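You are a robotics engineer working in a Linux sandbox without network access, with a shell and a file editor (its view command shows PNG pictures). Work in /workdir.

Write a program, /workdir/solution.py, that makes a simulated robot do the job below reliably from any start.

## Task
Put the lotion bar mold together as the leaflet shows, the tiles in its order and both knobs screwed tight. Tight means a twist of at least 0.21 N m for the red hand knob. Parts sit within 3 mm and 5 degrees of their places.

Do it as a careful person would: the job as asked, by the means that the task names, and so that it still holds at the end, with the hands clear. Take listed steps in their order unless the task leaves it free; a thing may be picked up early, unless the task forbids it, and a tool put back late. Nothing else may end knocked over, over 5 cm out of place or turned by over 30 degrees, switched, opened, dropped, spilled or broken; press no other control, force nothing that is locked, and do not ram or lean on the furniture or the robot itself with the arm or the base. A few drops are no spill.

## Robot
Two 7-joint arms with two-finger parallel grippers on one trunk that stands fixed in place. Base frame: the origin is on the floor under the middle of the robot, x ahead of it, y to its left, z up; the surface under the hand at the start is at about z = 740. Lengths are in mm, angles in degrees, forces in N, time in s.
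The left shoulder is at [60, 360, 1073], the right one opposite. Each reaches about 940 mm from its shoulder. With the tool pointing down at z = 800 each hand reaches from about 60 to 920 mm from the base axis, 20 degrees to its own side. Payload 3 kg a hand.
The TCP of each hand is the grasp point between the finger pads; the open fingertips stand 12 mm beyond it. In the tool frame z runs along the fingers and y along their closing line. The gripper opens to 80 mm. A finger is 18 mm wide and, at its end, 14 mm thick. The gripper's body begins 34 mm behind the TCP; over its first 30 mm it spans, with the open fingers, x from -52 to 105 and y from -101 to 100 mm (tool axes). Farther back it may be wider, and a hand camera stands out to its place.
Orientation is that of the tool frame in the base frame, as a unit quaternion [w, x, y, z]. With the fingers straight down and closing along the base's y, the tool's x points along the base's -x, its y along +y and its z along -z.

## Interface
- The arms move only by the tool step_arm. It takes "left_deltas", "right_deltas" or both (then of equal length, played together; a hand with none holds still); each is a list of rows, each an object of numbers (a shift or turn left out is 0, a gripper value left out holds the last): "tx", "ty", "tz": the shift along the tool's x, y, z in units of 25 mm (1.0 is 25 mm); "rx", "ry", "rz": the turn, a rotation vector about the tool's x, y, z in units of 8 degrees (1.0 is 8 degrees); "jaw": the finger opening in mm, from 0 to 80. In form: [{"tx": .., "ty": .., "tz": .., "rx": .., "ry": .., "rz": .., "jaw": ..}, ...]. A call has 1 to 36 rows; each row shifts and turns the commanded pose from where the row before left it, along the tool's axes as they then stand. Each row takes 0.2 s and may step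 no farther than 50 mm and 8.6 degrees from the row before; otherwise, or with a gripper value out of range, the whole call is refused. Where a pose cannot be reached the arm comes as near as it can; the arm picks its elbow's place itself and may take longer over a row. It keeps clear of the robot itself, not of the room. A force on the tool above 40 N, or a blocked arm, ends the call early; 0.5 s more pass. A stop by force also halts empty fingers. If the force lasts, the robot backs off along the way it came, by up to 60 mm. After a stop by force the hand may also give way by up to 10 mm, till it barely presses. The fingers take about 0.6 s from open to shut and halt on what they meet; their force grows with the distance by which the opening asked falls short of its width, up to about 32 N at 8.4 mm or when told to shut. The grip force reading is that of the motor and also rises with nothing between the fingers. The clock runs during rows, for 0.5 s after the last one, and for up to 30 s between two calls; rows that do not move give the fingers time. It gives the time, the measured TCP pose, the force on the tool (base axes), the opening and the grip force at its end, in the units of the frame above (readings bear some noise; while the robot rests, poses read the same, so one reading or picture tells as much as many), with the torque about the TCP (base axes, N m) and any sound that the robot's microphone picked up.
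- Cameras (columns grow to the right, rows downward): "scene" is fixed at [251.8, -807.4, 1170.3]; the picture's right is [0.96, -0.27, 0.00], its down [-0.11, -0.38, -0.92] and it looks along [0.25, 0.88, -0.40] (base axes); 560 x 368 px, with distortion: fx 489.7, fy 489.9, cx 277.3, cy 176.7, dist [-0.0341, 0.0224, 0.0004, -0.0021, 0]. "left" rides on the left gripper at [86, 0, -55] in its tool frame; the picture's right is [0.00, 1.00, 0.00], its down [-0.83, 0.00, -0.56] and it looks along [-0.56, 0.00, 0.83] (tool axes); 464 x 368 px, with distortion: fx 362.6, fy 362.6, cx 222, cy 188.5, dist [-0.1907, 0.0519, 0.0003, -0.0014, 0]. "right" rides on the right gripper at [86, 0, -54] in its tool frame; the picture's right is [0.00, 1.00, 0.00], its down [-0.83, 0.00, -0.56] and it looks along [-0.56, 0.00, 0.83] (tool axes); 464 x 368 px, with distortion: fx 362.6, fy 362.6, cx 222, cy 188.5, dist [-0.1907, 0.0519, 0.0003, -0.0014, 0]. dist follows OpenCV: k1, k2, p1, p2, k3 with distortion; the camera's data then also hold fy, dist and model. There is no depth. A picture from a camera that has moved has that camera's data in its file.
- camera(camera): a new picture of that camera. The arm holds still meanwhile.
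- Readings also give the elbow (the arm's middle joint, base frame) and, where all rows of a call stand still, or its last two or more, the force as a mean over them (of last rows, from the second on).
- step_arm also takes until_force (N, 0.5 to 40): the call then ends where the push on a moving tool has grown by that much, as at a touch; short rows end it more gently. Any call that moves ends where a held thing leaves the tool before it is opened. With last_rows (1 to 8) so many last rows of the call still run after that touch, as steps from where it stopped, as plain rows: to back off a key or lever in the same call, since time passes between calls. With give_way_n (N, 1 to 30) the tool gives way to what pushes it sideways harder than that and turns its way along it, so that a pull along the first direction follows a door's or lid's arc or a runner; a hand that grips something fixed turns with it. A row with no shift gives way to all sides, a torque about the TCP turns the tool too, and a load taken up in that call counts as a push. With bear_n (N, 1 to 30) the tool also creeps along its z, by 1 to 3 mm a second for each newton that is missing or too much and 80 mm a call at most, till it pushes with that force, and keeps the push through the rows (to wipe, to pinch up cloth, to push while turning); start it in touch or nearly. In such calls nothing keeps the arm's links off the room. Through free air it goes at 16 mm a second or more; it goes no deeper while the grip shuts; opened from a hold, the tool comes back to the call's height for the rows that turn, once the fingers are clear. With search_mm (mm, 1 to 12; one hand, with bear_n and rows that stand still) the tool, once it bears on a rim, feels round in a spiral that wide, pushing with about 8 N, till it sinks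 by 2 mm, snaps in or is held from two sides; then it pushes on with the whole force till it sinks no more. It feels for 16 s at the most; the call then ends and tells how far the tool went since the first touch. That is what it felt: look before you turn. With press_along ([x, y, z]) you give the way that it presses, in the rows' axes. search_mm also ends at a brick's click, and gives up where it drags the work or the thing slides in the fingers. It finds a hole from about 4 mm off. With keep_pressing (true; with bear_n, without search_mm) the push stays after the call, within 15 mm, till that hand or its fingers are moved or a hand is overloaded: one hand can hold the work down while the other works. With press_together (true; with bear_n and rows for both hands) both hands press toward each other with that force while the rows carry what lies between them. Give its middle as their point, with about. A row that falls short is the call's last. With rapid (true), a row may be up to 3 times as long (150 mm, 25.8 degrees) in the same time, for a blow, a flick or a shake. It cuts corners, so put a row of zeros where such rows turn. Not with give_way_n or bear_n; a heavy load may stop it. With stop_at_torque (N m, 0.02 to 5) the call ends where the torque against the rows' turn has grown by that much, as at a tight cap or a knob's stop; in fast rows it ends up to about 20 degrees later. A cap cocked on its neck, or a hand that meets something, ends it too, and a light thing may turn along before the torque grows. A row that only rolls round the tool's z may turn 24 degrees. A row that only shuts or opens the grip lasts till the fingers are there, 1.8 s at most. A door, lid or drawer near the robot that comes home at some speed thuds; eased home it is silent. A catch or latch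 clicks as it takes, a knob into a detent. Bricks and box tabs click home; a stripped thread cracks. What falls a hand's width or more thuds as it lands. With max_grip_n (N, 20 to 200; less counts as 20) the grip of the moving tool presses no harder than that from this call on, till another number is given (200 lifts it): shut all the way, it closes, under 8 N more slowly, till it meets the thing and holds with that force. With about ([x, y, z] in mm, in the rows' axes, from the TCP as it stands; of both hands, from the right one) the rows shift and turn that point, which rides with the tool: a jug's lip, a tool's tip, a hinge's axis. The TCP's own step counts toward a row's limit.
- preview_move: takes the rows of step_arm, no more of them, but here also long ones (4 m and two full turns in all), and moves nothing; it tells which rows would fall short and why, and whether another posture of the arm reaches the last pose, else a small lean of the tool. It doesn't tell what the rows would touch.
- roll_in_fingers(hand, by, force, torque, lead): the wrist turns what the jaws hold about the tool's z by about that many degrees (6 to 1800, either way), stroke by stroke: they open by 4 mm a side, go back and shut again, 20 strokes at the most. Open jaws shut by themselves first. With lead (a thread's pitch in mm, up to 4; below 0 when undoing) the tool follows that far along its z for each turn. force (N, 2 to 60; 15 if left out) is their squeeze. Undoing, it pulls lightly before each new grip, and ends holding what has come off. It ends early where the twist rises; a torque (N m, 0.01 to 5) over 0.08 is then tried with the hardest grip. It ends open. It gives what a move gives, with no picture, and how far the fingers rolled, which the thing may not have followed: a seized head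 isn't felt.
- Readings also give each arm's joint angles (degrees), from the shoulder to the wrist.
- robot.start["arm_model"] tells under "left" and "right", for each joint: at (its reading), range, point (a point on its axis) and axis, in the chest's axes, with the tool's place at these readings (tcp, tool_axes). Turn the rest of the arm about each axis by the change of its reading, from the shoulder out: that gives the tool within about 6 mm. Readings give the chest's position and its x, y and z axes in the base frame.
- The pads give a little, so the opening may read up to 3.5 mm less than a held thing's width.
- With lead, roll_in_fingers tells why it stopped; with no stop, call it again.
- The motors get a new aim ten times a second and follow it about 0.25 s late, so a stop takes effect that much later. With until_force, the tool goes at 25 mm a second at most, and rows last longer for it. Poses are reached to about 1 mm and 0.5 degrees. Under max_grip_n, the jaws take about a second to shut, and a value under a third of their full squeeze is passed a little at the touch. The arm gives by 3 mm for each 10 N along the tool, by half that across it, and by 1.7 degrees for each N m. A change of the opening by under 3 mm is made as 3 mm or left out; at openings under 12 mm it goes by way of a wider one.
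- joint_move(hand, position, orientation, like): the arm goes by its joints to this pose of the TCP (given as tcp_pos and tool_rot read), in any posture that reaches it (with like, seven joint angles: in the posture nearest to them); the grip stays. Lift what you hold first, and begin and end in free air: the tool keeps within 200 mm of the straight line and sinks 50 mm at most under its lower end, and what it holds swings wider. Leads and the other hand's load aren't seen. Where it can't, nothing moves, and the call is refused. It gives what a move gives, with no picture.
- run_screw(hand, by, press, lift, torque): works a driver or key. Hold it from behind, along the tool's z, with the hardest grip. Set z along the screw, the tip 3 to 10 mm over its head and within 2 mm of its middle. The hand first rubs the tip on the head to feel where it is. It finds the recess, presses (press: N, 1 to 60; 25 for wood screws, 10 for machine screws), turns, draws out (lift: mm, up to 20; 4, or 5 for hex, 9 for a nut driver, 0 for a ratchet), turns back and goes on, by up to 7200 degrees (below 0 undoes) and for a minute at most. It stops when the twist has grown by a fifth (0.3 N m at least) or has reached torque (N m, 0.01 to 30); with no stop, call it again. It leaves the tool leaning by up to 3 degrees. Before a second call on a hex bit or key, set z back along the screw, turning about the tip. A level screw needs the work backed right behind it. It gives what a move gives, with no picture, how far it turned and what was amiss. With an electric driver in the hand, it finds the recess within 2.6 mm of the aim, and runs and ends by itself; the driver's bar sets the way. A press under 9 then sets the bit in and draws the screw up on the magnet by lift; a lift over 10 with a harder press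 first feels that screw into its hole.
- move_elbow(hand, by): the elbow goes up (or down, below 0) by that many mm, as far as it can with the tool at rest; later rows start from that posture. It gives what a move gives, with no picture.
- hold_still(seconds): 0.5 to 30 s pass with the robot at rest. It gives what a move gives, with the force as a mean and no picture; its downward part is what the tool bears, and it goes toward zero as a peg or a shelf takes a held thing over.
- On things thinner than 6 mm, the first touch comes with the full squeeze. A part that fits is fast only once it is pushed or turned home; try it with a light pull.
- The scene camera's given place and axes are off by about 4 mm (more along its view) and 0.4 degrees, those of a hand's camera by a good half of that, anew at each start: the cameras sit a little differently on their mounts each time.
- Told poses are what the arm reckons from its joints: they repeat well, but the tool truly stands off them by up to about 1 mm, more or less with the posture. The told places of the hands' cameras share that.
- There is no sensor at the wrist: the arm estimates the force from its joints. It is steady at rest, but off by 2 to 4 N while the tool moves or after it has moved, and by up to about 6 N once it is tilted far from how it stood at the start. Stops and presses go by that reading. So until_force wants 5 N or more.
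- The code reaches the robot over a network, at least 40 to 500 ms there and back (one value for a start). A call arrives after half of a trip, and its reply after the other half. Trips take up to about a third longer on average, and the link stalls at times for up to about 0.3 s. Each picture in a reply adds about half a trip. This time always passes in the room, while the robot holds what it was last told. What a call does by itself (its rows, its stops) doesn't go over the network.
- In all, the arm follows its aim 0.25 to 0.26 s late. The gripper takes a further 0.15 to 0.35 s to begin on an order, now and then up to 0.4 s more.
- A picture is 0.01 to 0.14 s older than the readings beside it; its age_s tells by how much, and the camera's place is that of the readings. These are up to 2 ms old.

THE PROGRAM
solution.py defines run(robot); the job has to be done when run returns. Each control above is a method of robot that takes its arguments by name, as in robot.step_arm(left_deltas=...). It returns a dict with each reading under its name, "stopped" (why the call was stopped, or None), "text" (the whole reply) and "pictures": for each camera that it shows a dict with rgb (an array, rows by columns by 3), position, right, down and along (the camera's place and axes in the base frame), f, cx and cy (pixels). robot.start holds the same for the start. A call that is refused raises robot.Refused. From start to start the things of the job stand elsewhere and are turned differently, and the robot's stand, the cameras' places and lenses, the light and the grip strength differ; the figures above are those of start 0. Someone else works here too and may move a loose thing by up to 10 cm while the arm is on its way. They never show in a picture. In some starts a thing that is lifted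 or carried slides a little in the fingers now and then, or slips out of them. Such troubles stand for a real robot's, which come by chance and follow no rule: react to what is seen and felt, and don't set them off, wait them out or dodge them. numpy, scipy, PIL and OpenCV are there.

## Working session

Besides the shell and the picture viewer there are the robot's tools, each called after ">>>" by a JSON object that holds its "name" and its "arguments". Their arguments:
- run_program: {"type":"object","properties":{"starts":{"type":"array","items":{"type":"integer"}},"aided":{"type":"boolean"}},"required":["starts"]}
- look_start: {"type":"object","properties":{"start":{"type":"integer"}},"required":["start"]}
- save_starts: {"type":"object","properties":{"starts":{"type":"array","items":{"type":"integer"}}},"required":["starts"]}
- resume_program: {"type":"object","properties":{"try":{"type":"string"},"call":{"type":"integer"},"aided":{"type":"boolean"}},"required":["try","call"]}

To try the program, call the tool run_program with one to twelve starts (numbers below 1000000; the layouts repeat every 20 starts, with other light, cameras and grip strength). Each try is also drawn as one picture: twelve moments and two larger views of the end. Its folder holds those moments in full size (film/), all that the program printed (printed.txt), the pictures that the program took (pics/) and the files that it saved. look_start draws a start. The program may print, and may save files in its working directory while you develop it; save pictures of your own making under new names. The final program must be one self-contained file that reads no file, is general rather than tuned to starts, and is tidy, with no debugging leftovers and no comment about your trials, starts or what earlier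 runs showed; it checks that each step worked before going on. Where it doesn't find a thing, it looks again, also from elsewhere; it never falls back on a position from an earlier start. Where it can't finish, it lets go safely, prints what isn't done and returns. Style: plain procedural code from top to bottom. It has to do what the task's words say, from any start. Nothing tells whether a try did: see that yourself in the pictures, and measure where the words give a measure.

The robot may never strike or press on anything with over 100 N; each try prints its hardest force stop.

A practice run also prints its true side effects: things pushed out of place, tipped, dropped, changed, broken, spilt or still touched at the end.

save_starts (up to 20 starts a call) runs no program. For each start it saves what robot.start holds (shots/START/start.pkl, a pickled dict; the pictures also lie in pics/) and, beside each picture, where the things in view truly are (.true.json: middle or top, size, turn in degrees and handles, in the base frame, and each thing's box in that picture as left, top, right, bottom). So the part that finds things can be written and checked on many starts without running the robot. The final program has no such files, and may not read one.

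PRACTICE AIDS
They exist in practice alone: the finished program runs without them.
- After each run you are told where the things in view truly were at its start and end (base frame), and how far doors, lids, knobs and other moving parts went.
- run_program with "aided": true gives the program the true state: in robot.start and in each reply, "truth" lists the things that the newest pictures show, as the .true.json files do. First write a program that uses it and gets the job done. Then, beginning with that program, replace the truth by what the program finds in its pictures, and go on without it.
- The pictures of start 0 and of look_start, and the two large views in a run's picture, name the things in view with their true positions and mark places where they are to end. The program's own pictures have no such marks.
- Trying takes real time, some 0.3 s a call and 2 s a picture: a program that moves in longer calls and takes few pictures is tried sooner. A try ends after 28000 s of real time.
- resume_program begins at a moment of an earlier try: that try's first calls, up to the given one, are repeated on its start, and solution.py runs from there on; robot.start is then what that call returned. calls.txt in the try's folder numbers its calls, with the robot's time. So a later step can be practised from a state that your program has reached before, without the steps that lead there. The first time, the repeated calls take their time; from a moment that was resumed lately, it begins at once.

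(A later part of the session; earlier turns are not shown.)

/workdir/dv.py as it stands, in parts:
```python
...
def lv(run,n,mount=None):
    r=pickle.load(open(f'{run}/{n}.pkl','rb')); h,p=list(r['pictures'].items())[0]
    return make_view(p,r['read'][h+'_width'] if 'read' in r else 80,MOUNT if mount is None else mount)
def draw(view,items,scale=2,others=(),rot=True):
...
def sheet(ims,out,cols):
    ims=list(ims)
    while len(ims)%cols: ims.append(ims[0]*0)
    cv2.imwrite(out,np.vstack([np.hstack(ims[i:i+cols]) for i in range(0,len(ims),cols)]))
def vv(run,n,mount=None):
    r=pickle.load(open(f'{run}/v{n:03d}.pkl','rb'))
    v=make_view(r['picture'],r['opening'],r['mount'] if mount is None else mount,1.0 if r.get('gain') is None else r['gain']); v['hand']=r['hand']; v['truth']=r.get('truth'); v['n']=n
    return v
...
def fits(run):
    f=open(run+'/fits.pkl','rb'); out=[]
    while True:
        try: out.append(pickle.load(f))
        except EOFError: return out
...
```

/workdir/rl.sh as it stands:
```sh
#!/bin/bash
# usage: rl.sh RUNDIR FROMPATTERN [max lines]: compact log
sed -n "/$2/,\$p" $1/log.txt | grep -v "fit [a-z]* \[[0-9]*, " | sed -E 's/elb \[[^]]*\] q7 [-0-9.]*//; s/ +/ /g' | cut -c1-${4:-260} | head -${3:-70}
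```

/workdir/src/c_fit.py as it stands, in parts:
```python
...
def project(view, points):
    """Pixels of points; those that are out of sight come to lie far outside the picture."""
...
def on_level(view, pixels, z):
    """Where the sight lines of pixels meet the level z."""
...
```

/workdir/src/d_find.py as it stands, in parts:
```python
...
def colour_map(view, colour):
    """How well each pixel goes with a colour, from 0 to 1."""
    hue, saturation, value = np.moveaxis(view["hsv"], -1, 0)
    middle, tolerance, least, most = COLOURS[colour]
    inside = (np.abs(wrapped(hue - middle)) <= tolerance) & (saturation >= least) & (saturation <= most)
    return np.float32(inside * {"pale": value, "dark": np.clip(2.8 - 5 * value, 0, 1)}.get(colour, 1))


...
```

```bash
cd /workdir && cat src/h_measure.py src/i_job.py
```

```text
# ---------------------------------------------------------------- surveying and measuring

STOCK = (("base", "wood", 1), ("frame", "dark", 1), ("wall", "pale", 2), ("end", "teal", 2), ("divider", "pale", 4),
         ("knob", "red", 2), *(("tile", colour, 1) for colour in TILE_COLOURS))
LOOKOUTS = {"left": ((530, 420, 1110, 28), (530, 160, 1110, 28), (560, 130, 1060, 5), (560, 380, 1060, 5)),
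            "right": ((530, -240, 1110, 28), (530, 20, 1110, 28), (560, 50, 1060, 5), (560, -200, 1060, 5))}
LIES = {"tile": [turn(x=a) @ turn(z=b) for a, b in ((0, 0), (18, 0), (-18, 0), (18, 90), (-18, 90), (90, 0), (90, 90))],
             "knob": [turn(x=a) @ turn(z=b) for a in (0, 52, 90, 180) for b in (0, 30)]}
MIDDLE = {"tile": (0, 0, 6), "knob": (0, 0, 11)}


def new_thing(kind, pose, colour=None):
    return {"kind": kind, "pose": pose, "colour": colour, "seat": None, "inspected": kind not in MIDDLE,
            "trouble": {"left": 0.0, "right": 0.5}}


def seated(job):
    return [thing for thing in job["things"] if thing["seat"] is not None]


def loose(job, kind, colour):
    return [thing for thing in job["things"] if (thing["kind"], thing["colour"]) == (kind, colour) and thing["seat"] is None]


def mold_shape(job):
    return joined([(SHAPES[thing["kind"]], thing["seat"]) for thing in seated(job)])


def move_mold(job, pose):
    for thing in seated(job):
        thing["pose"] = pose @ thing["seat"]


def overview(job):
    """Pictures of the whole table from both hands; each round takes them from other places."""
    views, angle = [], 2.4 * job["rounds"]
    aside = shift(50 * np.sin(angle), 50 * np.cos(angle) - 50, 0)
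    for arm in job["arms"]:
        own = []
        for x, y, z, tilt in LOOKOUTS[arm["hand"]]:
            travel(job, arm, aside @ tool_pose(x, y, z, 25 * np.sin(angle), tilt), jaw=OPEN)
            own.append(look(arm))
        if arm["mount"] is MOUNT:
            arm["mount"], arm["gain"] = camera_mount(own), white_balance(own)
        views += [make_view(view["picture"], view["opening"], arm["mount"], arm["gain"]) for view in own]
    job["rounds"] += 1
    return views


def stripe_in_front(views, pose):
    """The base's pose, turned so that its red stripe lies at its -y."""
    def redness(turned):
        points = apply(turned, [(x, -46, BASE_TOP) for x in range(-90, 91, 5)])
        return sum((sample(colour_map(view, "red"), project(view, points)[None])[0] * in_sight(view, points, ())).sum()
                   for view in views)
    return max((pose, pose @ turn(z=180)), key=redness)


def find_scene(job, views):
    """Finds the leaflet, the board and the base. Tells whether all three were found."""
    leaflet, job["order"] = read_leaflet(views)
    board = find_board(views)
    bases = find_parts(views, "base", "wood", 1, [] if leaflet is None else [(SHAPES["leaflet"], leaflet)])
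    if leaflet is None or board is None or not bases:
        return False
    job["board"], job["base"] = new_thing("board", board), new_thing("base", stripe_in_front(views, bases[0]))
    job["base"]["seat"] = np.eye(4)
    job["things"] = [new_thing("leaflet", leaflet), job["board"], job["base"]]
    return True


def find_loose(job, views):
    """Forgets the loose parts and finds them anew."""
    job["things"] = [thing for thing in job["things"] if thing["colour"] is None or thing["seat"] is not None]
    for kind, colour, count in STOCK[1:]:
        count -= sum((thing["kind"], thing["colour"]) == (kind, colour) for thing in seated(job))
        others = obstacles([thing for thing in job["things"] if thing["kind"] in ("leaflet", "base", "wall")
                            or thing["seat"] is not None])
        for pose in find_parts(views, kind, colour, count, others) if count else ():
            if kind in ("wall", "end", "divider"):
                pose = flat_pose(*pose[:2, 3], job["base"]["pose"][2, 3], heading(pose))
            job["things"].append(new_thing(kind, pose, colour))
            if kind + " stand" in SHAPES and job["rounds"] == 1:
                job["things"].append(new_thing(kind + " stand", pose))


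def viewpoints(job, arm, target, distance):
    """Two tool poses from which the camera sees the target from different sides."""
    others, points, poses = obstacles(job["things"]), hand_points(OPEN)[::3], []
    for yaw, tilt in itertools.product(range(0, 360, 15), (0, 15)):
        tool = tool_pose(0, 0, 0, yaw, tilt)
        camera = tool @ MOUNT
        tool[:3, 3] = target - distance * camera[:3, 2] - camera[:3, 3]
        eye = {"camera": tool @ MOUNT}
        blocked = any(hidden(eye, target[None] + (0, 0, 12), form, pose, 0)[0] and length(pose[:3, 3] - target) > 25
                      for form, pose in others)
        if room(apply(tool, points), others) > 20:
            poses.append((effort(arm["hand"], tool) + tilt / 15 + 3 * blocked, yaw, tool))
    pairs = [(a[0] + b[0], a[2], b[2]) for a, b in itertools.combinations(poses, 2) if abs(wrapped(a[1] - b[1])) >= 75]
    return min(pairs, key=lambda pair: pair[0], default=(np.inf,))


def look_around(job, target, distance):
    """Pictures of the target from two sides, by the arm that gets there best."""
    (cost, *poses), arm = min(((viewpoints(job, arm, target, distance), arm) for arm in job["arms"]),
                              key=lambda pair: pair[0][0])
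    views = []
    for pose in poses if cost < np.inf else ():
        travel(job, arm, pose, jaw=OPEN)
        views.append(look(arm))
    return views


def measure_mold(job):
    """Measures the base and what sits on it from close by. Tells whether it was there."""
    base = job["base"]
    views = look_around(job, apply(base["pose"], (0, 0, BASE_TOP)), 260)
    if not views:
        return False
    pose, share = fit(views, mold_shape(job), base["pose"], obstacles(job["things"], *seated(job)),
                      search=(8, 8, 4, 0, 0, 3), freedom=(5, 5, 5, 0.3, 0.3, 3))
    if share > 0.5:
        move_mold(job, pose)
    return share > 0.5


def blob(view, colour, point, reach):
    """The patch of a colour that lies nearest to a point, or None if there is none within reach."""
    mask = cv2.morphologyEx(np.uint8(colour_map(view, colour) > 0), cv2.MORPH_CLOSE, np.ones((3, 3)))
    _, labels, stats, centres = cv2.connectedComponentsWithStats(cv2.morphologyEx(mask, cv2.MORPH_OPEN, np.ones((3, 3))))
    scale = view["focal"][0] / length(point - view["camera"][:3, 3])
    distances = np.linalg.norm(centres - project(view, point[None]), axis=1) / scale
    distances[(stats[:, cv2.CC_STAT_AREA] < 150 * scale ** 2) | (np.arange(len(stats)) == 0)] = np.inf
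    return labels == distances.argmin() if distances.min() < reach else None


def overlap(views, masks, kind, pose):
    """How well the part's outline at this pose covers the patches: the shared area over the joint area."""
    shares = []
    for view, mask in zip(views, masks):
        corners = cv2.convexHull(np.int32(16 * project(view, apply(pose, SHAPES[kind]["points"]))))
        drawn = cv2.fillConvexPoly(np.zeros(mask.shape, np.uint8), corners, 1, shift=4) > 0
        shares.append(np.count_nonzero(drawn & mask) / np.count_nonzero(drawn | mask))
    return np.mean(shares)


def lying_pose(views, kind, colour, near, others):
    """The pose of a tile or knob near a point, whichever way up it lies, or None."""
    masks = [blob(view, colour, near, 45) for view in views]
    if not views or any(mask is None for mask in masks):
        return None
    matrix, pull = 0.001 * np.eye(3), 0.001 * near
    for view, mask in zip(views, masks):
        eye = view["camera"][:3, 3]
        ray = on_level(view, np.argwhere(mask).mean(0)[::-1], TABLE)[0] - eye
        across = np.eye(3) - np.outer(ray, ray) / (ray @ ray)
        matrix, pull = matrix + across, pull + across @ eye
    middle = np.linalg.solve(matrix, pull)
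    results = []
    for rest in LIES[kind]:
        guesses = [shift(*middle) @ turn(z=yaw) @ rest @ inverse(shift(*MIDDLE[kind])) for yaw in range(0, 360, 10)]
        guess = max(guesses, key=lambda pose: overlap(views, masks, kind, pose))
        pose, share = fit(views, SHAPES[kind], guess, others, search=(2, 2, 2, 0, 0, 6), freedom=(4, 4, 4, 10, 10, 10))
        results.append((share + 2 * overlap(views, masks, kind, pose), pose))
    score, pose = max(results, key=lambda result: result[0])
    if lean(pose) < (4 if kind == "tile" else 9):
        pose = flat_pose(*pose[:3, 3], heading(pose))
    return pose if score > 1.9 else None


def inspect(job, part):
    """Looks closely at how a tile or knob lies. Tells whether it was there."""
    near = apply(part["pose"], MIDDLE[part["kind"]])
    pose = lying_pose(look_around(job, near, 200), part["kind"], part["colour"], near, obstacles(job["things"], part))
    if pose is not None:
        part["pose"], part["inspected"] = pose, True
    return pose is not None


def remeasure(job, views, part, reach):
    """Corrects a resting part's place on its level. Tells whether it was there."""
    others = obstacles(job["things"], part)
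    level = turn(*rotation_vector(inverse(part["pose"]))) @ turn(z=heading(part["pose"]))
    pose, share = fit(views, SHAPES[part["kind"]], part["pose"], others, search=(reach, reach, 1, 0, 0, reach / 2),
                      freedom=(reach, reach, 0.7, 0.2, 0.1, reach), pivot=level)
    there = share > 0.5 and colour_share(views, part["kind"], part["colour"], pose, others) > 0.6
    if there:
        part["pose"] = pose
    return there


def measure_load(job, arm, view):
    """Corrects the held part's pose in the hand. Tells whether it is still there."""
    part, results = arm["load"], []
    others, pads = obstacles(job["things"], part), inverse(arm["held"]) @ shift(z=5)
    for search, freedom in ((None, (0.6, 0.25, 0.6, 0.15, 0.4, 0.15)), ((2, 0, 10, 0, 12, 0), (1.5, 0.25, 6, 0.15, 8, 0.15))):
        pose, share = fit([view], SHAPES[part["kind"]], view["tool"] @ arm["held"], others, search, freedom, pads)
        results.append((share * colour_share([view], part["kind"], part["colour"], pose, others), pose))
    (score, pose), (slid_score, slid) = results
    slide = difference(slid @ pads, pose @ pads)
    if slid_score > score + 0.1 and (length(slide[:3]) > 1.2 or length(slide[3:]) > 2 or score < 0.5):
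        score, pose = slid_score, slid
    if score > 0.3:
        part["pose"], arm["held"] = pose, inverse(view["tool"]) @ pose
    return score > 0.3


def mold_in_view(job, view):
    """The base's pose as this picture shows it, or None."""
    pose, share = max((fit([view], mold_shape(job), job["base"]["pose"], obstacles(job["things"], *seated(job)),
                           search=search, freedom=(2, 2, 1, 0.2, 0.2, 0.5)) for search in (None, (4, 4, 2, 0, 0, 1))),
                      key=lambda result: result[1])
    if share < 0.4:
        return None
    step = difference(pose, job["base"]["pose"])
    move_mold(job, nudged(job["base"]["pose"], step * (1, 1, 0, 0, 0, 1)))
    return pose


# ---------------------------------------------------------------- the job

ENTRY = {"tile": 5, "wall": 6, "end": 38, "divider": 38, "frame": 21, "knob": 13}
THREAD, TWIST = 1.25, 0.33


def let_go(arm, width):
    """Opens the fingers a little and draws them up off the part."""
    move(arm, jaw=min(width + RELEASE_GAP, OPEN), rest=4)
    arm["load"] = None
    move(arm, shift(z=35) @ arm["aim"], pace=12)


def holding(arm, width):
    return width - 4 < arm["opening"] < width + 5


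def pick(job, plan):
    """Grips and lifts the part. Tells how it went: "held", "again" or "lost"."""
    arm, part, grip, width = plan["arm"], plan["part"], plan["grip"], plan["width"]
    planned = part["pose"]
    if not travel(job, arm, shift(z=70) @ planned @ grip, jaw=OPEN):
        part["trouble"][arm["hand"]] += 10
        return "again"
    views = [look(arm)]
    if not remeasure(job, views, part, 5):
        return "lost"
    if length(difference(part["pose"], planned)) > 8:
        return "again"
    closing = (part["pose"] @ grip)[:3, 1]
    above = shift(*(22 * ((0, 0, 1) - closing[2] * closing)))
    move(arm, above @ part["pose"] @ grip, jaw=min(width + PICK_GAP, OPEN), rest=3)
    if not remeasure(job, views + [look(arm)], part, 1.5):
        return "lost"
    move(arm, part["pose"] @ grip, pace=5, until_force=10)
    if length(difference(arm["pose"], part["pose"] @ grip)[:3]) > 3:
        part["trouble"][arm["hand"]] += 2
        move(arm, above @ arm["aim"], pace=10)
        return "lost"
    miss = inverse(part["pose"] @ grip) @ arm["pose"]
    arm["load"], arm["held"] = part, inverse(grip @ shift(miss[0, 3], 0, miss[2, 3]) @ turn(y=rotation_vector(miss)[1]))
    move(arm, jaw=0, rest=4)
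    if not holding(arm, width):
        let_go(arm, max(width, arm["opening"]))
        return "lost"
    move(arm, shift(z=25) @ arm["aim"], pace=8)
    if part["kind"] == "frame": measure_load(job, arm, look(arm)); move(arm, shift(z=25) @ arm["aim"], pace=8); measure_load(job, arm, look(arm))
    return "held"


def set_down(job, arm, tilt, width):
    """Sets the load down on a free spot of the board."""
    part = arm["load"]
    goal = free_spot(job, arm, tilt)
    travel(job, arm, shift(z=20) @ goal)
    if holding(arm, width) and measure_load(job, arm, look(arm)):
        goal = shift(z=BOARD_TOP - 1 - bottom(part["kind"], goal @ arm["held"])) @ goal
        move(arm, goal, pace=4, until_force=7)
    part["pose"], part["inspected"] = arm["pose"] @ arm["held"], False
    let_go(arm, width + 6)


def line_up(job, arm, seat, width):
    """Brings the load over its seat. Gives the tool's pose with the load seated, or None."""
    mold, entry = job["base"]["pose"], ENTRY[arm["load"]["kind"]]
    travel(job, arm, shift(z=entry + 12) @ mold @ seat @ inverse(arm["held"]))
    for _ in range(3):
        view = look(arm)
        if not (holding(arm, width) and measure_load(job, arm, view)):
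            return None
        mold = mold_in_view(job, view)
        if mold is None:
            return None
        goal = mold @ seat @ inverse(arm["held"])
        error = difference(goal, view["tool"])
        if length(error[:2]) < 2.5 and length(error[3:]) < 2:
            break
        move(arm, shift(z=entry + 9) @ goal, pace=6)
    return goal


def push_home(arm, goal, entry):
    """Lowers the load into its seat. Gives how far short it stays."""
    move(arm, shift(z=entry + 3) @ goal, pace=5)
    move(arm, shift(z=-2) @ goal, pace=3, until_force=8, rest=0)
    for _ in range(2):
        short = arm["pose"][2, 3] - goal[2, 3]
        if short > 1:
            move(arm, shift(z=-2 - short) @ arm["aim"], pace=2, until_force=10, rest=0)
    return arm["pose"][2, 3] - goal[2, 3]


def screw(arm, goal):
    for _ in range(6):
        height = arm["pose"][2, 3]
        reply = arm["robot"].roll_in_fingers(hand=arm["hand"], by=1800, lead=THREAD, torque=TWIST)
        take_reading(arm, reply)
        arm["aim"] = arm["pose"]
        look(arm)
        if height - arm["pose"][2, 3] < 1:
            break


def sits(job, arm, part, seat):
    """Looks whether the part is in its seat, and notes where it is."""
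    view = look(arm)
    part["pose"] = job["base"]["pose"] @ seat
    mold = mold_in_view(job, view)
    if mold is None:
        return False
    pose, share = max((fit([view], SHAPES[part["kind"]], mold @ seat, obstacles(job["things"], part), search=search,
                           freedom=(2, 2, 3, 2, 2, 2)) for search in (None, (4, 4, 8, 0, 0, 0))), key=lambda result: result[1])
    part["pose"] = pose
    error = difference(pose, mold @ seat)
    return share > 0.45 and length(error[:3]) < 2.2 and length(error[3:]) < 3.5


def insert(job, plan):
    """Puts the load into its seat. Tells whether it sits there."""
    arm, part, seat, width = plan["arm"], plan["part"], plan["seat"], plan["width"]
    entry = ENTRY[part["kind"]]
    for _ in range(3):
        goal = line_up(job, arm, seat, width)
        if goal is None:
            raise RuntimeError("lost")
        short = push_home(arm, goal, entry)
        if part["kind"] == "knob":
            look(arm)
            screw(arm, goal)
            break
        if short < max(2.0, entry - 15):
            break
        move(arm, shift(z=entry + 12) @ goal, pace=6)
    let_go(arm, width)
    if sits(job, arm, part, seat):
        part["seat"], part["pose"] = seat, job["base"]["pose"] @ seat
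    else:
        raise RuntimeError("not seated")
    return part["seat"] is not None


def choose(job, parts, seat):
    """The best plan for any of the parts: straight to the seat, else by way of a free spot."""
    best = None
    for part in parts:
        best = seat_plan(job, part, seat, best["cost"] if best else 25) or best
    if parts[0]["kind"] in MIDDLE and (best is None or best["cost"] > 9):
        plans = filter(None, [best] + [regrip_plan(job, part) for part in parts])
        best = min(plans, key=lambda plan: plan["cost"] + 6 * (plan["seat"] is None), default=None)
    return best


def mount(job, kind, colour, seat):
    """Gets a part of this kind into the seat. Tells whether it did."""
    for _ in range(10):
        parts = loose(job, kind, colour)
        if not parts or not all(part["inspected"] or inspect(job, part) for part in parts):
            find_loose(job, overview(job))
            continue
        plan = choose(job, parts, seat)
        outcome = pick(job, plan) if plan else "lost"
        if outcome == "lost":
            find_loose(job, overview(job))
        elif outcome == "held" and plan["seat"] is None:
            set_down(job, plan["arm"], plan["tilt"], plan["width"])
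        elif outcome == "held" and insert(job, plan):
            return True
    return False


def steps(order):
    """The leaflet's steps: a name, the part's kind and colour, and its seat on the base."""
    return ([(f"{colour} tile", "tile", colour, flat_pose(PITCH * (i - 2), 0, BASE_TOP, 90)) for i, colour in enumerate(order)]
            + [("wall", "wall", "pale", shift(0, v, WALL_FOOT)) for v in (WALL_AT, -WALL_AT)]
            + [("end", "end", "teal", flat_pose(u, 0, BASE_TOP, 90)) for u in (END_AT, -END_AT)]
            + [("divider", "divider", "pale", flat_pose(PITCH * u, 0, BASE_TOP, 90)) for u in (1.5, 0.5, -0.5, -1.5)]
            + [("clamp frame", "frame", "dark", shift(z=MOLD_TOP))]
            + [("knob", "knob", "red", shift(u, 0, MOLD_TOP + FRAME_THICK)) for u in (STUD_AT, -STUD_AT)])


def prepare(robot):
    job = {"arms": [new_arm(robot, hand) for hand in SIDE], "things": [], "rounds": 0}
    views = overview(job)
    find_scene(job, views)
    measure_mold(job)
    find_loose(job, views)
    return job


def run(robot):
    job = prepare(robot)
    try:
        for name, kind, colour, seat in steps(job["order"])[len(seated(job)) - 1:]:
            if not mount(job, kind, colour, seat):
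                print("Not done:", name)
                break
    except RuntimeError as error:
        print("Not done:", name, error)
        arm = min(job["arms"], key=lambda arm: arm["pose"][2, 3])
        move(arm, raised(arm["aim"], 950)); look(arm); arm["load"] = None
        travel(job, arm, tool_pose(560, 100, 1080, 0, 20)); look(arm)
    for arm in job["arms"]:
        park(job, arm)
```

```bash
cd /workdir && cat dev_log.py dv.py show.py t_plan.py lg.sh par.sh
```

```text
# ---- development hooks
import pickle as _pk, time as _time, base64 as _b64, zlib as _zl
np.set_printoptions(suppress=True, linewidth=220, precision=2)
_LOG = open("log.txt", "w")
_N = {"view": 0, "call": 0, "t": 0}
def log(*a):
    print(f"[{_N['call']} {_N['t']:.0f}s]", *a, file=_LOG, flush=True)
class _Spy:
    def __init__(self, robot): self._r = robot; self.start = robot.start; self.Refused = robot.Refused
    def __getattr__(self, name):
        f = getattr(self._r, name)
        def g(**k):
            _N["call"] += 1
            r = f(**k)
            _N["t"] = r.get("time_s", _N["t"]); _N["last"] = r
            if name == "camera":
                _N["pic"] = r["pictures"]
                if "truth" in r: _N["truth"] = r["truth"]
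            else:
                rest = " / ".join(l for l in r["text"].splitlines() if not l.startswith(("left_", "right_", "chest", "time_s", "stopped", "left joints", "right joints")))
                st = (r["stopped"] or "")
                if name != "step_arm" or rest or (st and "by as much as was asked" not in st):
                    log("  REPLY", name, {a: b for a, b in k.items() if "deltas" not in a}, st[:300], "|", rest)
            return r
        return g
def _short(x):
    if isinstance(x, np.ndarray) and x.shape == (4, 4): return f"<{x[:3,3].round(1)} h{heading(x):.1f} l{lean(x):.1f}>"
    if isinstance(x, dict) and "hand" in x and "aim" in x: return x["hand"]
    if isinstance(x, dict) and "kind" in x: return f"{x['colour']} {x['kind']} {_short(x['pose'])}"
    if isinstance(x, dict) and "grip" in x: return f"PLAN {_short(x['part'])} {x['arm']['hand']} cost {x['cost']:.1f} grip {_short(x['grip'])} w{x['width']} tilt {x.get('tilt')} seat {_short(x['seat'])}"
    if isinstance(x, dict): return ""
    if isinstance(x, (list, tuple)): return "[" + " ".join(_short(y) for y in x[:6] if not isinstance(y, tuple)) + "]"
    if isinstance(x, float): return f"{x:.2f}"
    return str(x)
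def _wrap(name, args=True):
    f = globals()[name]
    def g(*a, **k):
        t = _time.process_time(); r = f(*a, **k)
        log(name.upper(), *([_short(x) for x in a] if args else []), "->", _short(r), f"({_time.process_time() - t:.1f}s)")
        return r
    globals()[name] = g
for _n in ("choose", "pick", "insert", "sits", "push_home", "measure_mold", "inspect", "free_spot", "line_up", "screw"):
    if _n in globals(): _wrap(_n, _n not in ("choose", "pick", "insert"))
_move, _look, _new_arm = move, look, new_arm
def new_arm(robot, hand): return _new_arm(_Spy(robot), hand)
def move(arm, *path, **k):
    goal = path[-1] if path else arm["aim"]
    ok = _move(arm, *path, **k)
    log(" move", arm["hand"][0], goal[:3, 3].round(1), "miss", difference(arm["pose"], goal), "F", arm["force"], "w", arm["opening"], "elb", np.round(_N["last"][arm["hand"] + "_elbow"]), "q7", _N["last"][arm["hand"] + "_joint angles"][6], k, "" if ok else "NOT")
    return ok
def look(arm):
    v = _look(arm)
    v["n"] = _N["view"]; _N["view"] += 1
    _pk.dump({"picture": _N["pic"][arm["hand"]], "opening": arm["opening"], "mount": arm["mount"], "hand": arm["hand"], "truth": _N.get("truth"), "gain": arm.get("gain")}, open(f"v{v['n']:03d}.pkl", "wb"))
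    log(" look", v["n"])
    return v
_fit = fit
def _kind(form): return next((a for a, b in SHAPES.items() if b is form), "mold")
def fit(views, form, guess, others, search, freedom, pivot=np.eye(4)):
    k = dict(search=search, freedom=freedom, pivot=pivot)
    r = _fit(views, form, guess, others, **k)
    if all("n" in v for v in views):
        l = inverse(guess) @ r[0]
        log("   fit", _kind(form), [v["n"] for v in views], np.r_[l[:3, 3], rotation_vector(l)], round(r[1], 2))
        _pk.dump(([v["n"] for v in views], _kind(form), guess, r, [(_kind(f), p) for f, p in others], k), _FITLOG); _FITLOG.flush()
    return r
_FITLOG = open("fits.pkl", "wb")
_find_loose = find_loose
def find_loose(job, views):
    r = _find_loose(job, views)
    log("FOUND", "; ".join(f"{t['colour']} {t['kind']} {t['pose'][:3,3].round().astype(int)}" for t in job["things"] if t["colour"] and t["seat"] is None))
    return r
_mount = mount
def mount(job, kind, colour, *a):
    state = dict(job, arms=[{k: v for k, v in arm.items() if k != "robot"} for arm in job["arms"]])
    _pk.dump((_N["call"], state), open(f"state{_N['call']:04d}.pkl", "wb"))
    log("MOUNT", kind, colour)
    return _mount(job, kind, colour, *a)
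_prepare = prepare
def prepare(robot):
    if "_STATE" not in globals(): return _prepare(robot)
    _N["call"], job = _pk.loads(_zl.decompress(_b64.b64decode(_STATE)))
    for arm in job["arms"]: arm["robot"] = _Spy(robot)
    return job
import glob,pickle,json,sys,time
for f in sorted(glob.glob('/workdir/src/[a-z]_*.py')): exec(compile(open(f).read(),f,'exec'))
np.set_printoptions(suppress=True,linewidth=200,precision=2)
def lv(run,n,mount=None):
    r=pickle.load(open(f'{run}/{n}.pkl','rb')); h,p=list(r['pictures'].items())[0]
    return make_view(p,r['read'][h+'_width'] if 'read' in r else 80,MOUNT if mount is None else mount)
def draw(view,items,scale=2,others=(),rot=True):
    im=cv2.resize(view['rgb'].astype(np.uint8)[:,:,::-1],None,fx=scale,fy=scale,interpolation=cv2.INTER_CUBIC)
    for i,(form,pose) in enumerate(items):
        pr=edge_probes(view,form,pose,[o for j,o in enumerate(items) if j!=i]+list(others),3)
        if not len(pr['points']): continue
        off,w=nearest_edges(pr,1.5)
        for p,o,ww in zip(pr['pixels'],off,w):
            q=(p+0.5)*scale-0.5
            cv2.circle(im,(int(q[0]*16),int(q[1]*16)),14,(0,255,0) if abs(o)<0.8 and ww>0.2 else (0,0,255),-1,cv2.LINE_AA,4)
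    return cv2.rotate(im,cv2.ROTATE_180) if rot else im
def sheet(ims,out,cols):
    ims=list(ims)
    while len(ims)%cols: ims.append(ims[0]*0)
    cv2.imwrite(out,np.vstack([np.hstack(ims[i:i+cols]) for i in range(0,len(ims),cols)]))
def vv(run,n,mount=None):
    r=pickle.load(open(f'{run}/v{n:03d}.pkl','rb'))
    v=make_view(r['picture'],r['opening'],r['mount'] if mount is None else mount,1.0 if r.get('gain') is None else r['gain']); v['hand']=r['hand']; v['truth']=r.get('truth'); v['n']=n
    return v
def survey_views(run):
    out=[]
    for ns in ((0,1,2,3),(4,5,6,7)):
        raw=[vv(run,n) for n in ns]; m=camera_mount(raw); g=white_balance(raw)
        for n in ns:
            r=pickle.load(open(f'{run}/v{n:03d}.pkl','rb')); v=make_view(r['picture'],r['opening'],m,g); v['gain']=g; out.append(v)
    return out
def truth(s):
    T={}
    for f in glob.glob(f'/workdir/shots/{s%20}/pics/*.true.json'):
        d=json.load(open(f))
        for t in (d if isinstance(d,list) else d['things']):
            if t['centre'] not in [u['centre'] for u in T.get(t['name'],[])]: T.setdefault(t['name'],[]).append(t)
    return T
def srun(s): return f'/workdir/runs/{"008" if s<30 else "009"}_start{s}'
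def fits(run):
    f=open(run+'/fits.pkl','rb'); out=[]
    while True:
        try: out.append(pickle.load(f))
        except EOFError: return out
def form_of(k): return SHAPES[k]
def state(run,call): return pickle.load(open(f'{run}/state{call:04d}.pkl','rb'))[1]
from dv import *
run=sys.argv[1]; cols=int(sys.argv[2]); sc=float(sys.argv[3]); ims=[]
for a in sys.argv[4:]:
    r=run
    if ':' in a: r,a=a.split(':'); r=glob.glob(f'runs/*_start{r}')[-1] if not r.startswith('runs') else r
    im=draw(vv(r,int(a)),[],sc); cv2.putText(im,f'{r[-8:]} {a}',(150,18),0,0.55,(0,255,255),2); ims.append(im)
sheet(ims,'tmp/a.png',cols)
from dv import *
for s in map(int,sys.argv[1:]):
    views=survey_views(srun(s))
    job={"arms":[{"hand":h,"load":None} for h in SIDE],"things":[],"rounds":1}
    find_scene(job,views); find_loose(job,views)
    out=[]
    for name,kind,colour,seat in steps(job["order"]):
        t=time.time(); parts=loose(job,kind,colour)
        p=choose(job,parts,seat) if parts else None
        if p is None: out.append(f"{name}: NONE"); continue
        g=p['grip']
        
        if p['cost']>6.5 or p['seat'] is None or kind=='frame': out.append(f"{name} {p['arm']['hand'][0]} c{p['cost']:.1f} {g[:3,3].round()} t{180-lean(g):.0f} w{p['width']} {'REGRIP' if p['seat'] is None else ''}")
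        p['part']['seat']=seat; p['part']['pose']=job['base']['pose']@seat
    print(s,' | '.join(out))
#!/bin/bash
# usage: lg.sh run-number pattern
for d in runs/$1_start*; do echo "== $d"; grep -E "$2" $d/log.txt | cut -c1-${3:-170}; done
#!/bin/bash
# usage: par.sh script.py a b c ... : runs script once per argument in parallel, output in order
s=$1; shift; for a in "$@"; do echo $a; done | OMP_NUM_THREADS=1 OPENBLAS_NUM_THREADS=1 xargs -P $(nproc) -I{} sh -c "python $s {} > tmp/par_\$(echo {} | tr / _).txt 2>&1"; for a in "$@"; do cat tmp/par_$(echo $a | tr / _).txt; done
```

View /workdir/start0/pics/000_scene.png

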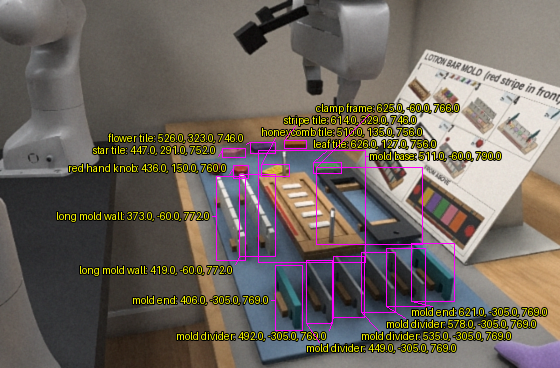

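```bash
cd /workdir && ls runs/014_start5 && cat runs/014_start5/printed.txt | head -20 && ./rl.sh runs/014_start5 MOUNT 90 330
```

```text
calls.txt
film
film.png
fits.pkl
log.txt
pics
printed.txt
solution.py
state0236.pkl
state0253.pkl
v000.pkl
v001.pkl
v002.pkl
v003.pkl
v004.pkl
v005.pkl
v006.pkl
v007.pkl
v008.pkl
v009.pkl
v010.pkl
v011.pkl
v012.pkl
v013.pkl
v014.pkl
v015.pkl
v016.pkl
v017.pkl
v018.pkl
v019.pkl
Not done: knob not seated
[236 0s] MOUNT frame dark
[236 0s] CHOOSE -> PLAN dark frame <[624.2 64. 762.1] h91.9 l0.1> right cost 4.2 grip <[-36. 33. 15.2] h180.0 l180.0> w12 tilt None seat <[ 0. 0. 58.] h180.0 l0.0> (0.1s)
[237 432s] move r [592.5 26.9 847.4] miss [ 0.06 -0.07 -0.4 -0.02 0.31 -0.11] F [-1.4 -0.6 1.5] w 80.0 {'jaw': 80.0} 
[238 432s] look 0
[238 432s] fit frame [0] [ 1.46 -0.26 0.47 -0.02 -0. -0.52] 0.86
[239 434s] move r [592.4 28.7 799.9] miss [-0.55 -0.73 0.14 -0.02 0. 0.08] F [-0.2 -0.1 0.2] w 23.5 {'jaw': 23.0, 'rest': 3} 
[240 434s] look 1
[241 436s] move r [592.2 27.9 778.2] miss [-0.71 -0.17 -0.02 -0.02 0.01 0.11] F [-0.7 -1.6 0.8] w 23.5 {'pace': 5, 'until_force': 10} 
[242 438s] move r [591.9 27.9 778.2] miss [-0.35 -0.08 0.09 -0.01 0. 0.06] F [-0.8 -1.5 1.3] w 11.3 {'jaw': 0, 'rest': 4} 
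[243 440s] move r [591.7 27.8 803.3] miss [-0.08 -0.04 -0.05 -0.01 0. 0.03] F [-2. -1.5 1.5] w 11.3 {'pace': 8} 
[244 440s] look 2
[244 440s] fit frame [2] [-0.01 0.01 0.04 -0. -0. -0. ] 0.51
[244 440s] fit frame [2] [ 0.95 0.06 1.36 -0. -2.04 -0.01] 0.72
[245 442s] move r [591.7 27.8 828.2] miss [ 0.46 0.38 -0.13 -0. 0. 0.01] F [-1.6 -1.6 -0.1] w 11.3 {'pace': 8} 
[246 442s] look 3
[246 442s] fit frame [3] [ 0.1 0.03 0.07 -0. -0. -0.01] 0.71
[246 442s] fit frame [3] [-0.12 0.06 0.37 -0. 0.22 -0.02] 0.71
[246 442s] PICK -> held (0.5s)
[247 445s] move r [478.6 24.5 858. ] miss [ 0.42 0.78 -0.55 -0.35 0.16 -0.29] F [-1.2 -0.8 -0.1] w 11.3 {} 
[248 445s] look 4
[248 445s] fit frame [4] [ 0.04 -0.01 0.04 -0. -0. 0.01] 0.7
[248 445s] fit frame [4] [-0.35 0.02 0.25 -0. 0.52 -0.01] 0.66
[248 445s] fit mold [4] [-0.14 -0.25 -0.48 -0.02 0.03 0.13] 0.69
[248 445s] fit mold [4] [ 0.05 -0.28 -0.66 -0.02 0.05 0.1 ] 0.72
[248 445s] LINE_UP right <[ 0. 0. 58.] h180.0 l0.0> 12 -> <[478.4 24.3 824.3] h-88.5 l178.1> (0.5s)
[249 447s] move r [478.4 24.3 848.3] miss [ 0.52 0.79 -0.13 -0.32 0.06 -0.22] F [-0.6 0.3 0. ] w 11.3 {'pace': 5} 
[250 450s] move r [478.4 24.3 822.3] miss [ 0.92 0.59 2.07 0.49 -0.09 -0.05] F [-1.5 -2.9 1.4] w 11.3 {'pace': 3, 'until_force': 8, 'rest': 0} NOT
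[250 450s] PUSH_HOME right <[478.4 24.3 824.3] h-88.5 l178.1> 21 -> 0.07 (0.0s)
[251 452s] move r [479.3 24.9 824.4] miss [-0.1 0.2 -0.1 -0.57 -0.09 -0. ] F [-1.1 -3. 1. ] w 18.2 {'jaw': 18.0, 'rest': 4} 
[252 453s] move r [479.3 25. 859.3] miss [-0.15 -0.6 0.15 -0.28 -0.04 -0. ] F [-0.9 -1.5 0.6] w 18.2 {'pace': 12} 
[253 453s] look 5
[253 453s] fit mold [5] [-0.21 0.16 -0.21 -0.01 0.04 0.05] 0.73
[253 453s] fit mold [5] [-0.21 0.15 -0.25 -0. 0.04 0.07] 0.73
[253 453s] fit frame [5] [ 0.48 -0.91 -0.57 0.45 0.17 -0.21] 0.97
[253 453s] fit frame [5] [ 0.56 -0.91 -0.58 0.41 0.13 -0.19] 0.97
[253 453s] SITS right dark frame <[511.4 62.7 809.3] h91.4 l0.3> <[ 0. 0. 58.] h180.0 l0.0> -> True (0.5s)
[253 453s] INSERT -> True (1.0s)
[253 453s] MOUNT knob red
[254 457s] move r [ 400. -380. 1060.] miss [ 0.04 0.17 -0.5 0.23 -0.23 0. ] F [-1.1 -2.4 0.9] w 18.2 {'rest': 0} 
[255 461s] move l [382.8 290.2 869.7] miss [ 0.06 0.6 -0.34 0. -0. 0.1 ] F [-0.2 1.5 0.3] w 80.0 {'jaw': 80.0} 
[256 461s] look 6
[257 465s] move l [350.3 285.9 869.7] miss [ 0.22 0.17 -0.74 0.06 -0.15 0.08] F [ 0.2 0.2 -0.3] w 80.0 {'jaw': 80.0} 
[258 465s] look 7
[258 465s] INSPECT red knob <[369.7 267.9 750. ] h1.5 l0.0> -> True (1.0s)
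[259 469s] move l [432.9 228.1 870. ] miss [-0.05 0.43 -0.56 -0.04 0.11 -0.23] F [ 0.2 1.1 -0.9] w 80.0 {'jaw': 80.0} 
[260 469s] look 8
[261 472s] move l [400.4 232.4 870. ] miss [ 0.11 -0.55 -1.26 0.26 -0.02 0.1 ] F [ 1.3 1.4 -1.3] w 80.0 {'jaw': 80.0} 
[262 472s] look 9
[262 472s] INSPECT red knob <[414.1 210.4 750.4] h1.9 l0.0> -> True (0.9s)
[262 472s] CHOOSE -> PLAN red knob <[369.7 267.9 750. ] h1.5 l0.0> left cost 1.5 grip <[-0. 0. 15.8] h120.0 l180.0> w28.5 tilt None seat <[133. 0. 66.] h60.0 l0.0> (0.5s)
[263 475s] move l [369.7 267.9 835.8] miss [-0.57 0.04 -0.15 0.1 -0.06 -0.02] F [ 1.6 -0.1 -0.8] w 80.0 {'jaw': 80.0} 
[264 475s] look 10
[264 475s] fit knob [10] [-0.42 0.17 -0. -0. -0. 0.03] 0.75
[265 477s] move l [369.3 268. 787.7] miss [-0.15 0.08 -0.45 0.1 -0.06 -0.06] F [ 1.8 -0.8 -0.7] w 40.0 {'jaw': 39.5, 'rest': 3} 
[266 477s] look 11
[267 480s] move l [369.8 267.8 765.9] miss [-0.1 0.09 -0.21 0.1 -0.06 -0.04] F [ 0.6 0.3 -0.1] w 40.0 {'pace': 5, 'until_force': 10} 
[268 482s] move l [369.8 267.9 765.8] miss [-0.05 -0.06 -0. 0.05 -0.03 -0.02] F [ 0.5 0.1 -0.1] w 31.3 {'jaw': 0, 'rest': 4} 
[269 483s] move l [369.8 267.9 790.8] miss [-0.03 -0.13 -0.5 0.02 -0.01 -0.01] F [ 0.4 -0.4 -2.2] w 31.5 {'pace': 8} 
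[269 483s] PICK -> held (0.2s)
[270 487s] move l [514.1 -70.7 858.3] miss [0.82 0.63 0.08 0.04 0.23 0.04] F [ 0.5 0. -1.2] w 31.3 {} 
[271 487s] look 12
[271 487s] fit knob [12] [-0.09 0.15 -0.19 -0.02 -0.01 0. ] 0.51
[271 487s] fit knob [12] [ 0.08 -0.15 -0.29 -1.01 -0.58 0. ] 0.65
[271 487s] fit mold [12] [ 0.19 0.05 -0.09 -0. 0.01 0.02] 0.43
[271 487s] fit mold [12] [ 0.3 0.38 -1.1 -0. 0.08 0.05] 0.47
[271 487s] LINE_UP left <[133. 0. 66.] h60.0 l0.0> 28.50 -> <[514.6 -71.3 832.2] h91.6 l179.7> (0.5s)
[272 490s] move l [514.6 -71.3 848.2] miss [ 0.7 0.11 0.29 -0.07 0.22 -0.01] F [-0.3 -0.4 -0.1] w 31.3 {'pace': 5} 
[273 492s] move l [514.6 -71.3 830.2] miss [-0. -0.19 9.09 -0.15 0.14 -0.01] F [ 0.9 -0.7 0.9] w 31.3 {'pace': 3, 'until_force': 8, 'rest': 0} NOT
[274 493s] move l [514.6 -71.5 830.2] miss [0. 0. 9.09 0. 0. 0. ] F [ 0.2 -0.5 1.8] w 31.3 {'pace': 2, 'until_force': 10, 'rest': 0} NOT
[275 494s] move l [514.6 -71.5 830.2] miss [0. 0. 9.09 0. 0. 0. ] F [ 0.1 -0.3 1.9] w 31.3 {'pace': 2, 'until_force': 10, 'rest': 0} NOT
[275 494s] PUSH_HOME left <[514.6 -71.3 832.2] h91.6 l179.7> 13 -> 7.09 (0.0s)
[276 494s] look 13
[277 560s] REPLY roll_in_fingers {'hand': 'left', 'by': 1800, 'lead': 1.25, 'torque': 0.33} | fingers rolled: 1080.0 / strokes: 7
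[278 560s] look 14
[279 624s] REPLY roll_in_fingers {'hand': 'left', 'by': 1800, 'lead': 1.25, 'torque': 0.33} | fingers rolled: 900.0 / strokes: 6
[280 624s] look 15
[281 693s] REPLY roll_in_fingers {'hand': 'left', 'by': 1800, 'lead': 1.25, 'torque': 0.33} the twist at the wrist rose to the torque asked for | fingers rolled: 569.0 / strokes: 7
[282 693s] look 16
[282 693s] SCREW left <[514.6 -71.3 832.2] h91.6 l179.7> -> None (0.3s)
[283 695s] move l [510.6 -72.2 831.6] miss [-0.1 0. 0. 0. 0. 0. ] F [ 2.1 0.3 -1.9] w 34.3 {'jaw': 34.5, 'rest': 4} 
[284 696s] move l [510.6 -72.2 866.6] miss [-0.35 0.2 0.4 0. 0. 0. ] F [-1. -0.5 -1.6] w 34.3 {'pace': 12} 
[285 696s] look 17
[285 696s] fit mold [17] [ 0.16 0.03 -0. 0. 0. -0. ] 0.18
[285 696s] fit mold [17] [ 0.56 -3.03 -0.36 0.01 0.03 -0.51] 0.55
[285 696s] fit knob [17] [-0.17 -0. -0.51 -0.01 -0.04 0. ] 0.3
[285 696s] fit knob [17] [-0.04 0.3 -0.55 -0.03 -0.04 -0.03] 0.3
[285 696s] SITS left red knob <[510.3 -71.7 816.8] h-28.9 l0.2> <[133. 0. 66.] h60.0 l0.0> -> False (0.4s)
[286 699s] move l [510.4 -72.1 950. ] miss [0.02 0.1 0. 0. 0. 0. ] F [ 0.6 -0.8 -2. ] w 34.3 {} 
[287 699s] look 18
[288 702s] move l [ 560. 100. 1080.] miss [ 0.54 0.32 -0.7 -0.13 -0.08 -0.09] F [ 0.2 1.1 -0.7] w 34.3 {} 
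```

```bash
cd /workdir && python show.py runs/014_start5 3 1.2 12 13 14 15 16 19
```

```text
(no output)
```

View /workdir/tmp/a.png

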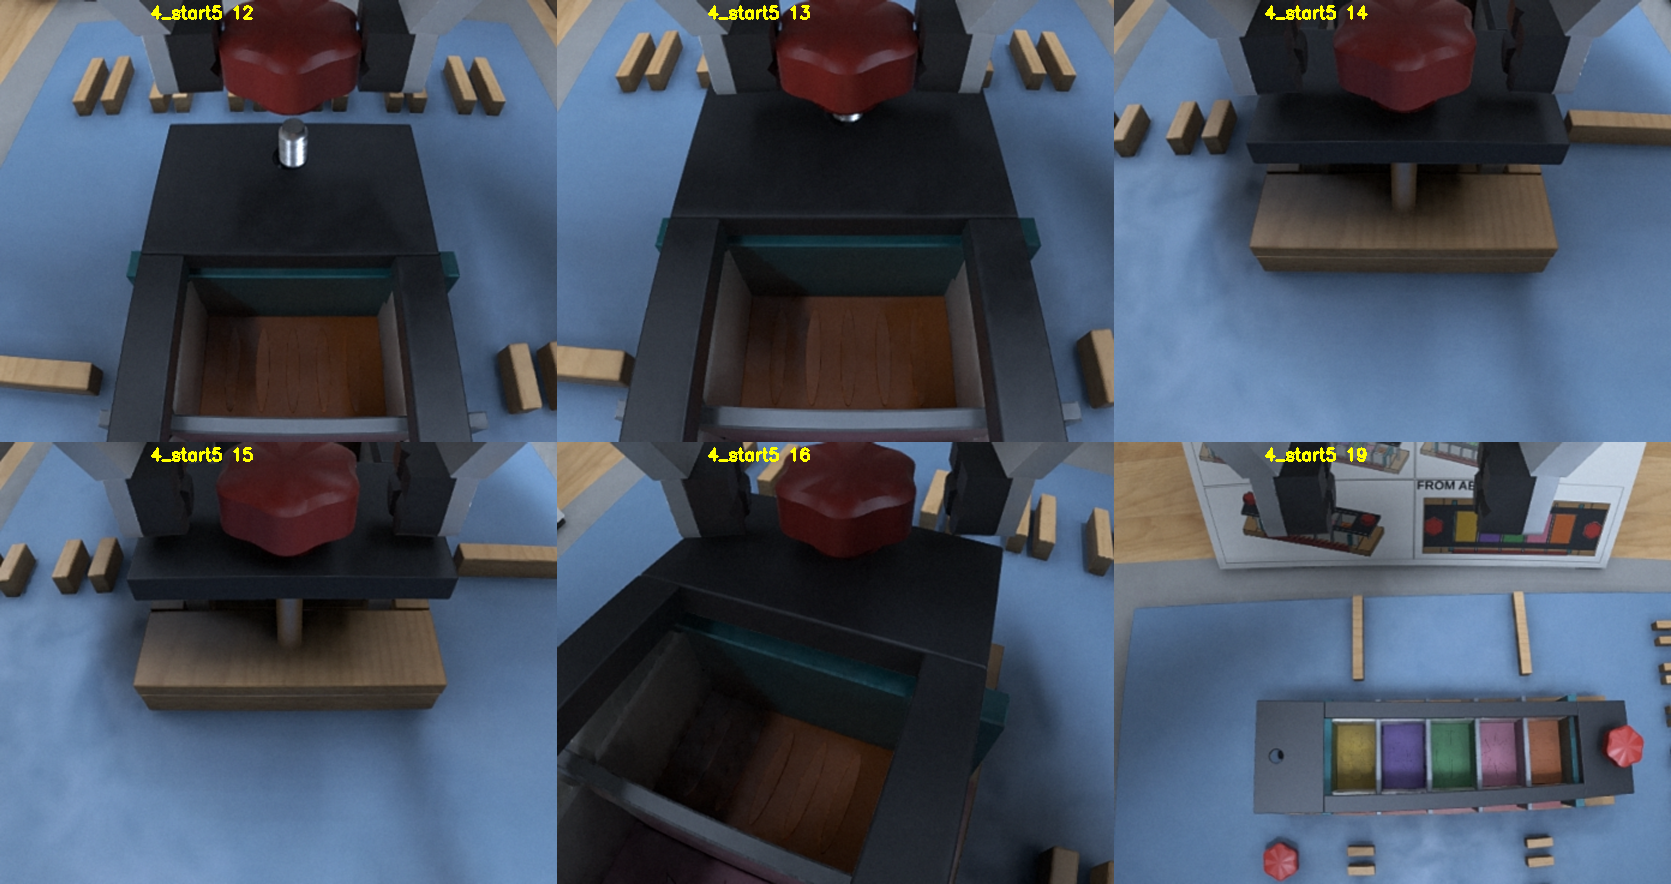

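```bash
cd /workdir && cat > t_knob.py <<'E'
from dv import *
run='runs/014_start5'
F=fits(run)
ims=[]
for ns,k,g,(p,s),o,kw in F:
    if k=='knob' and len(ns)==1 and ns[0] in (10,12,17) : print(ns,p[:3,3],s)
def crop(v,c,r=75,sc=4,items=()):
    im=draw(v,items,sc,rot=False); u=project(v,np.array([c]))[0]
    im=cv2.copyMakeBorder(im,r*sc,r*sc,r*sc,r*sc,cv2.BORDER_CONSTANT)
    x,y=(u*sc).astype(int)+r*sc
    return cv2.rotate(cv2.resize(im[y-r*sc:y+r*sc,x-r*sc:x+r*sc],(520,520)),cv2.ROTATE_180)
for n,c,r in ((6,(369.7,267.9,760),45),(10,(369.7,267.9,760),50),(11,(369.7,267.9,760),70),(17,(510.3,-71.7,826),65)):
    ims.append(crop(vv(run,n),c,r,8))
for s in (1,3):
  for k in ('k0','k1'):
    v=lv(f'runs/007_start{s}',k); m=colour_map(v,'red'); 
    _,lab,st,ce=cv2.connectedComponentsWithStats(np.uint8(m)); i=1+st[1:,4].argmax()
    c=on_level(v,ce[i],755)[0]
    ims.append(crop(v,c,int(max(st[i,2:4])*0.7),8))
sheet(ims,'tmp/a.png',4)
E
python t_knob.py
```

```text
[10] [369.28 268.05 750.  ] 0.75
[12] [515.06 -70.18 842.76] 0.5087719298245614
[12] [515.07 -70.52 842.66] 0.6545454545454545
[17] [510.31 -71.72 816.83] 0.29508196721311475
[17] [510.57 -71.51 816.78] 0.29508196721311475
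```

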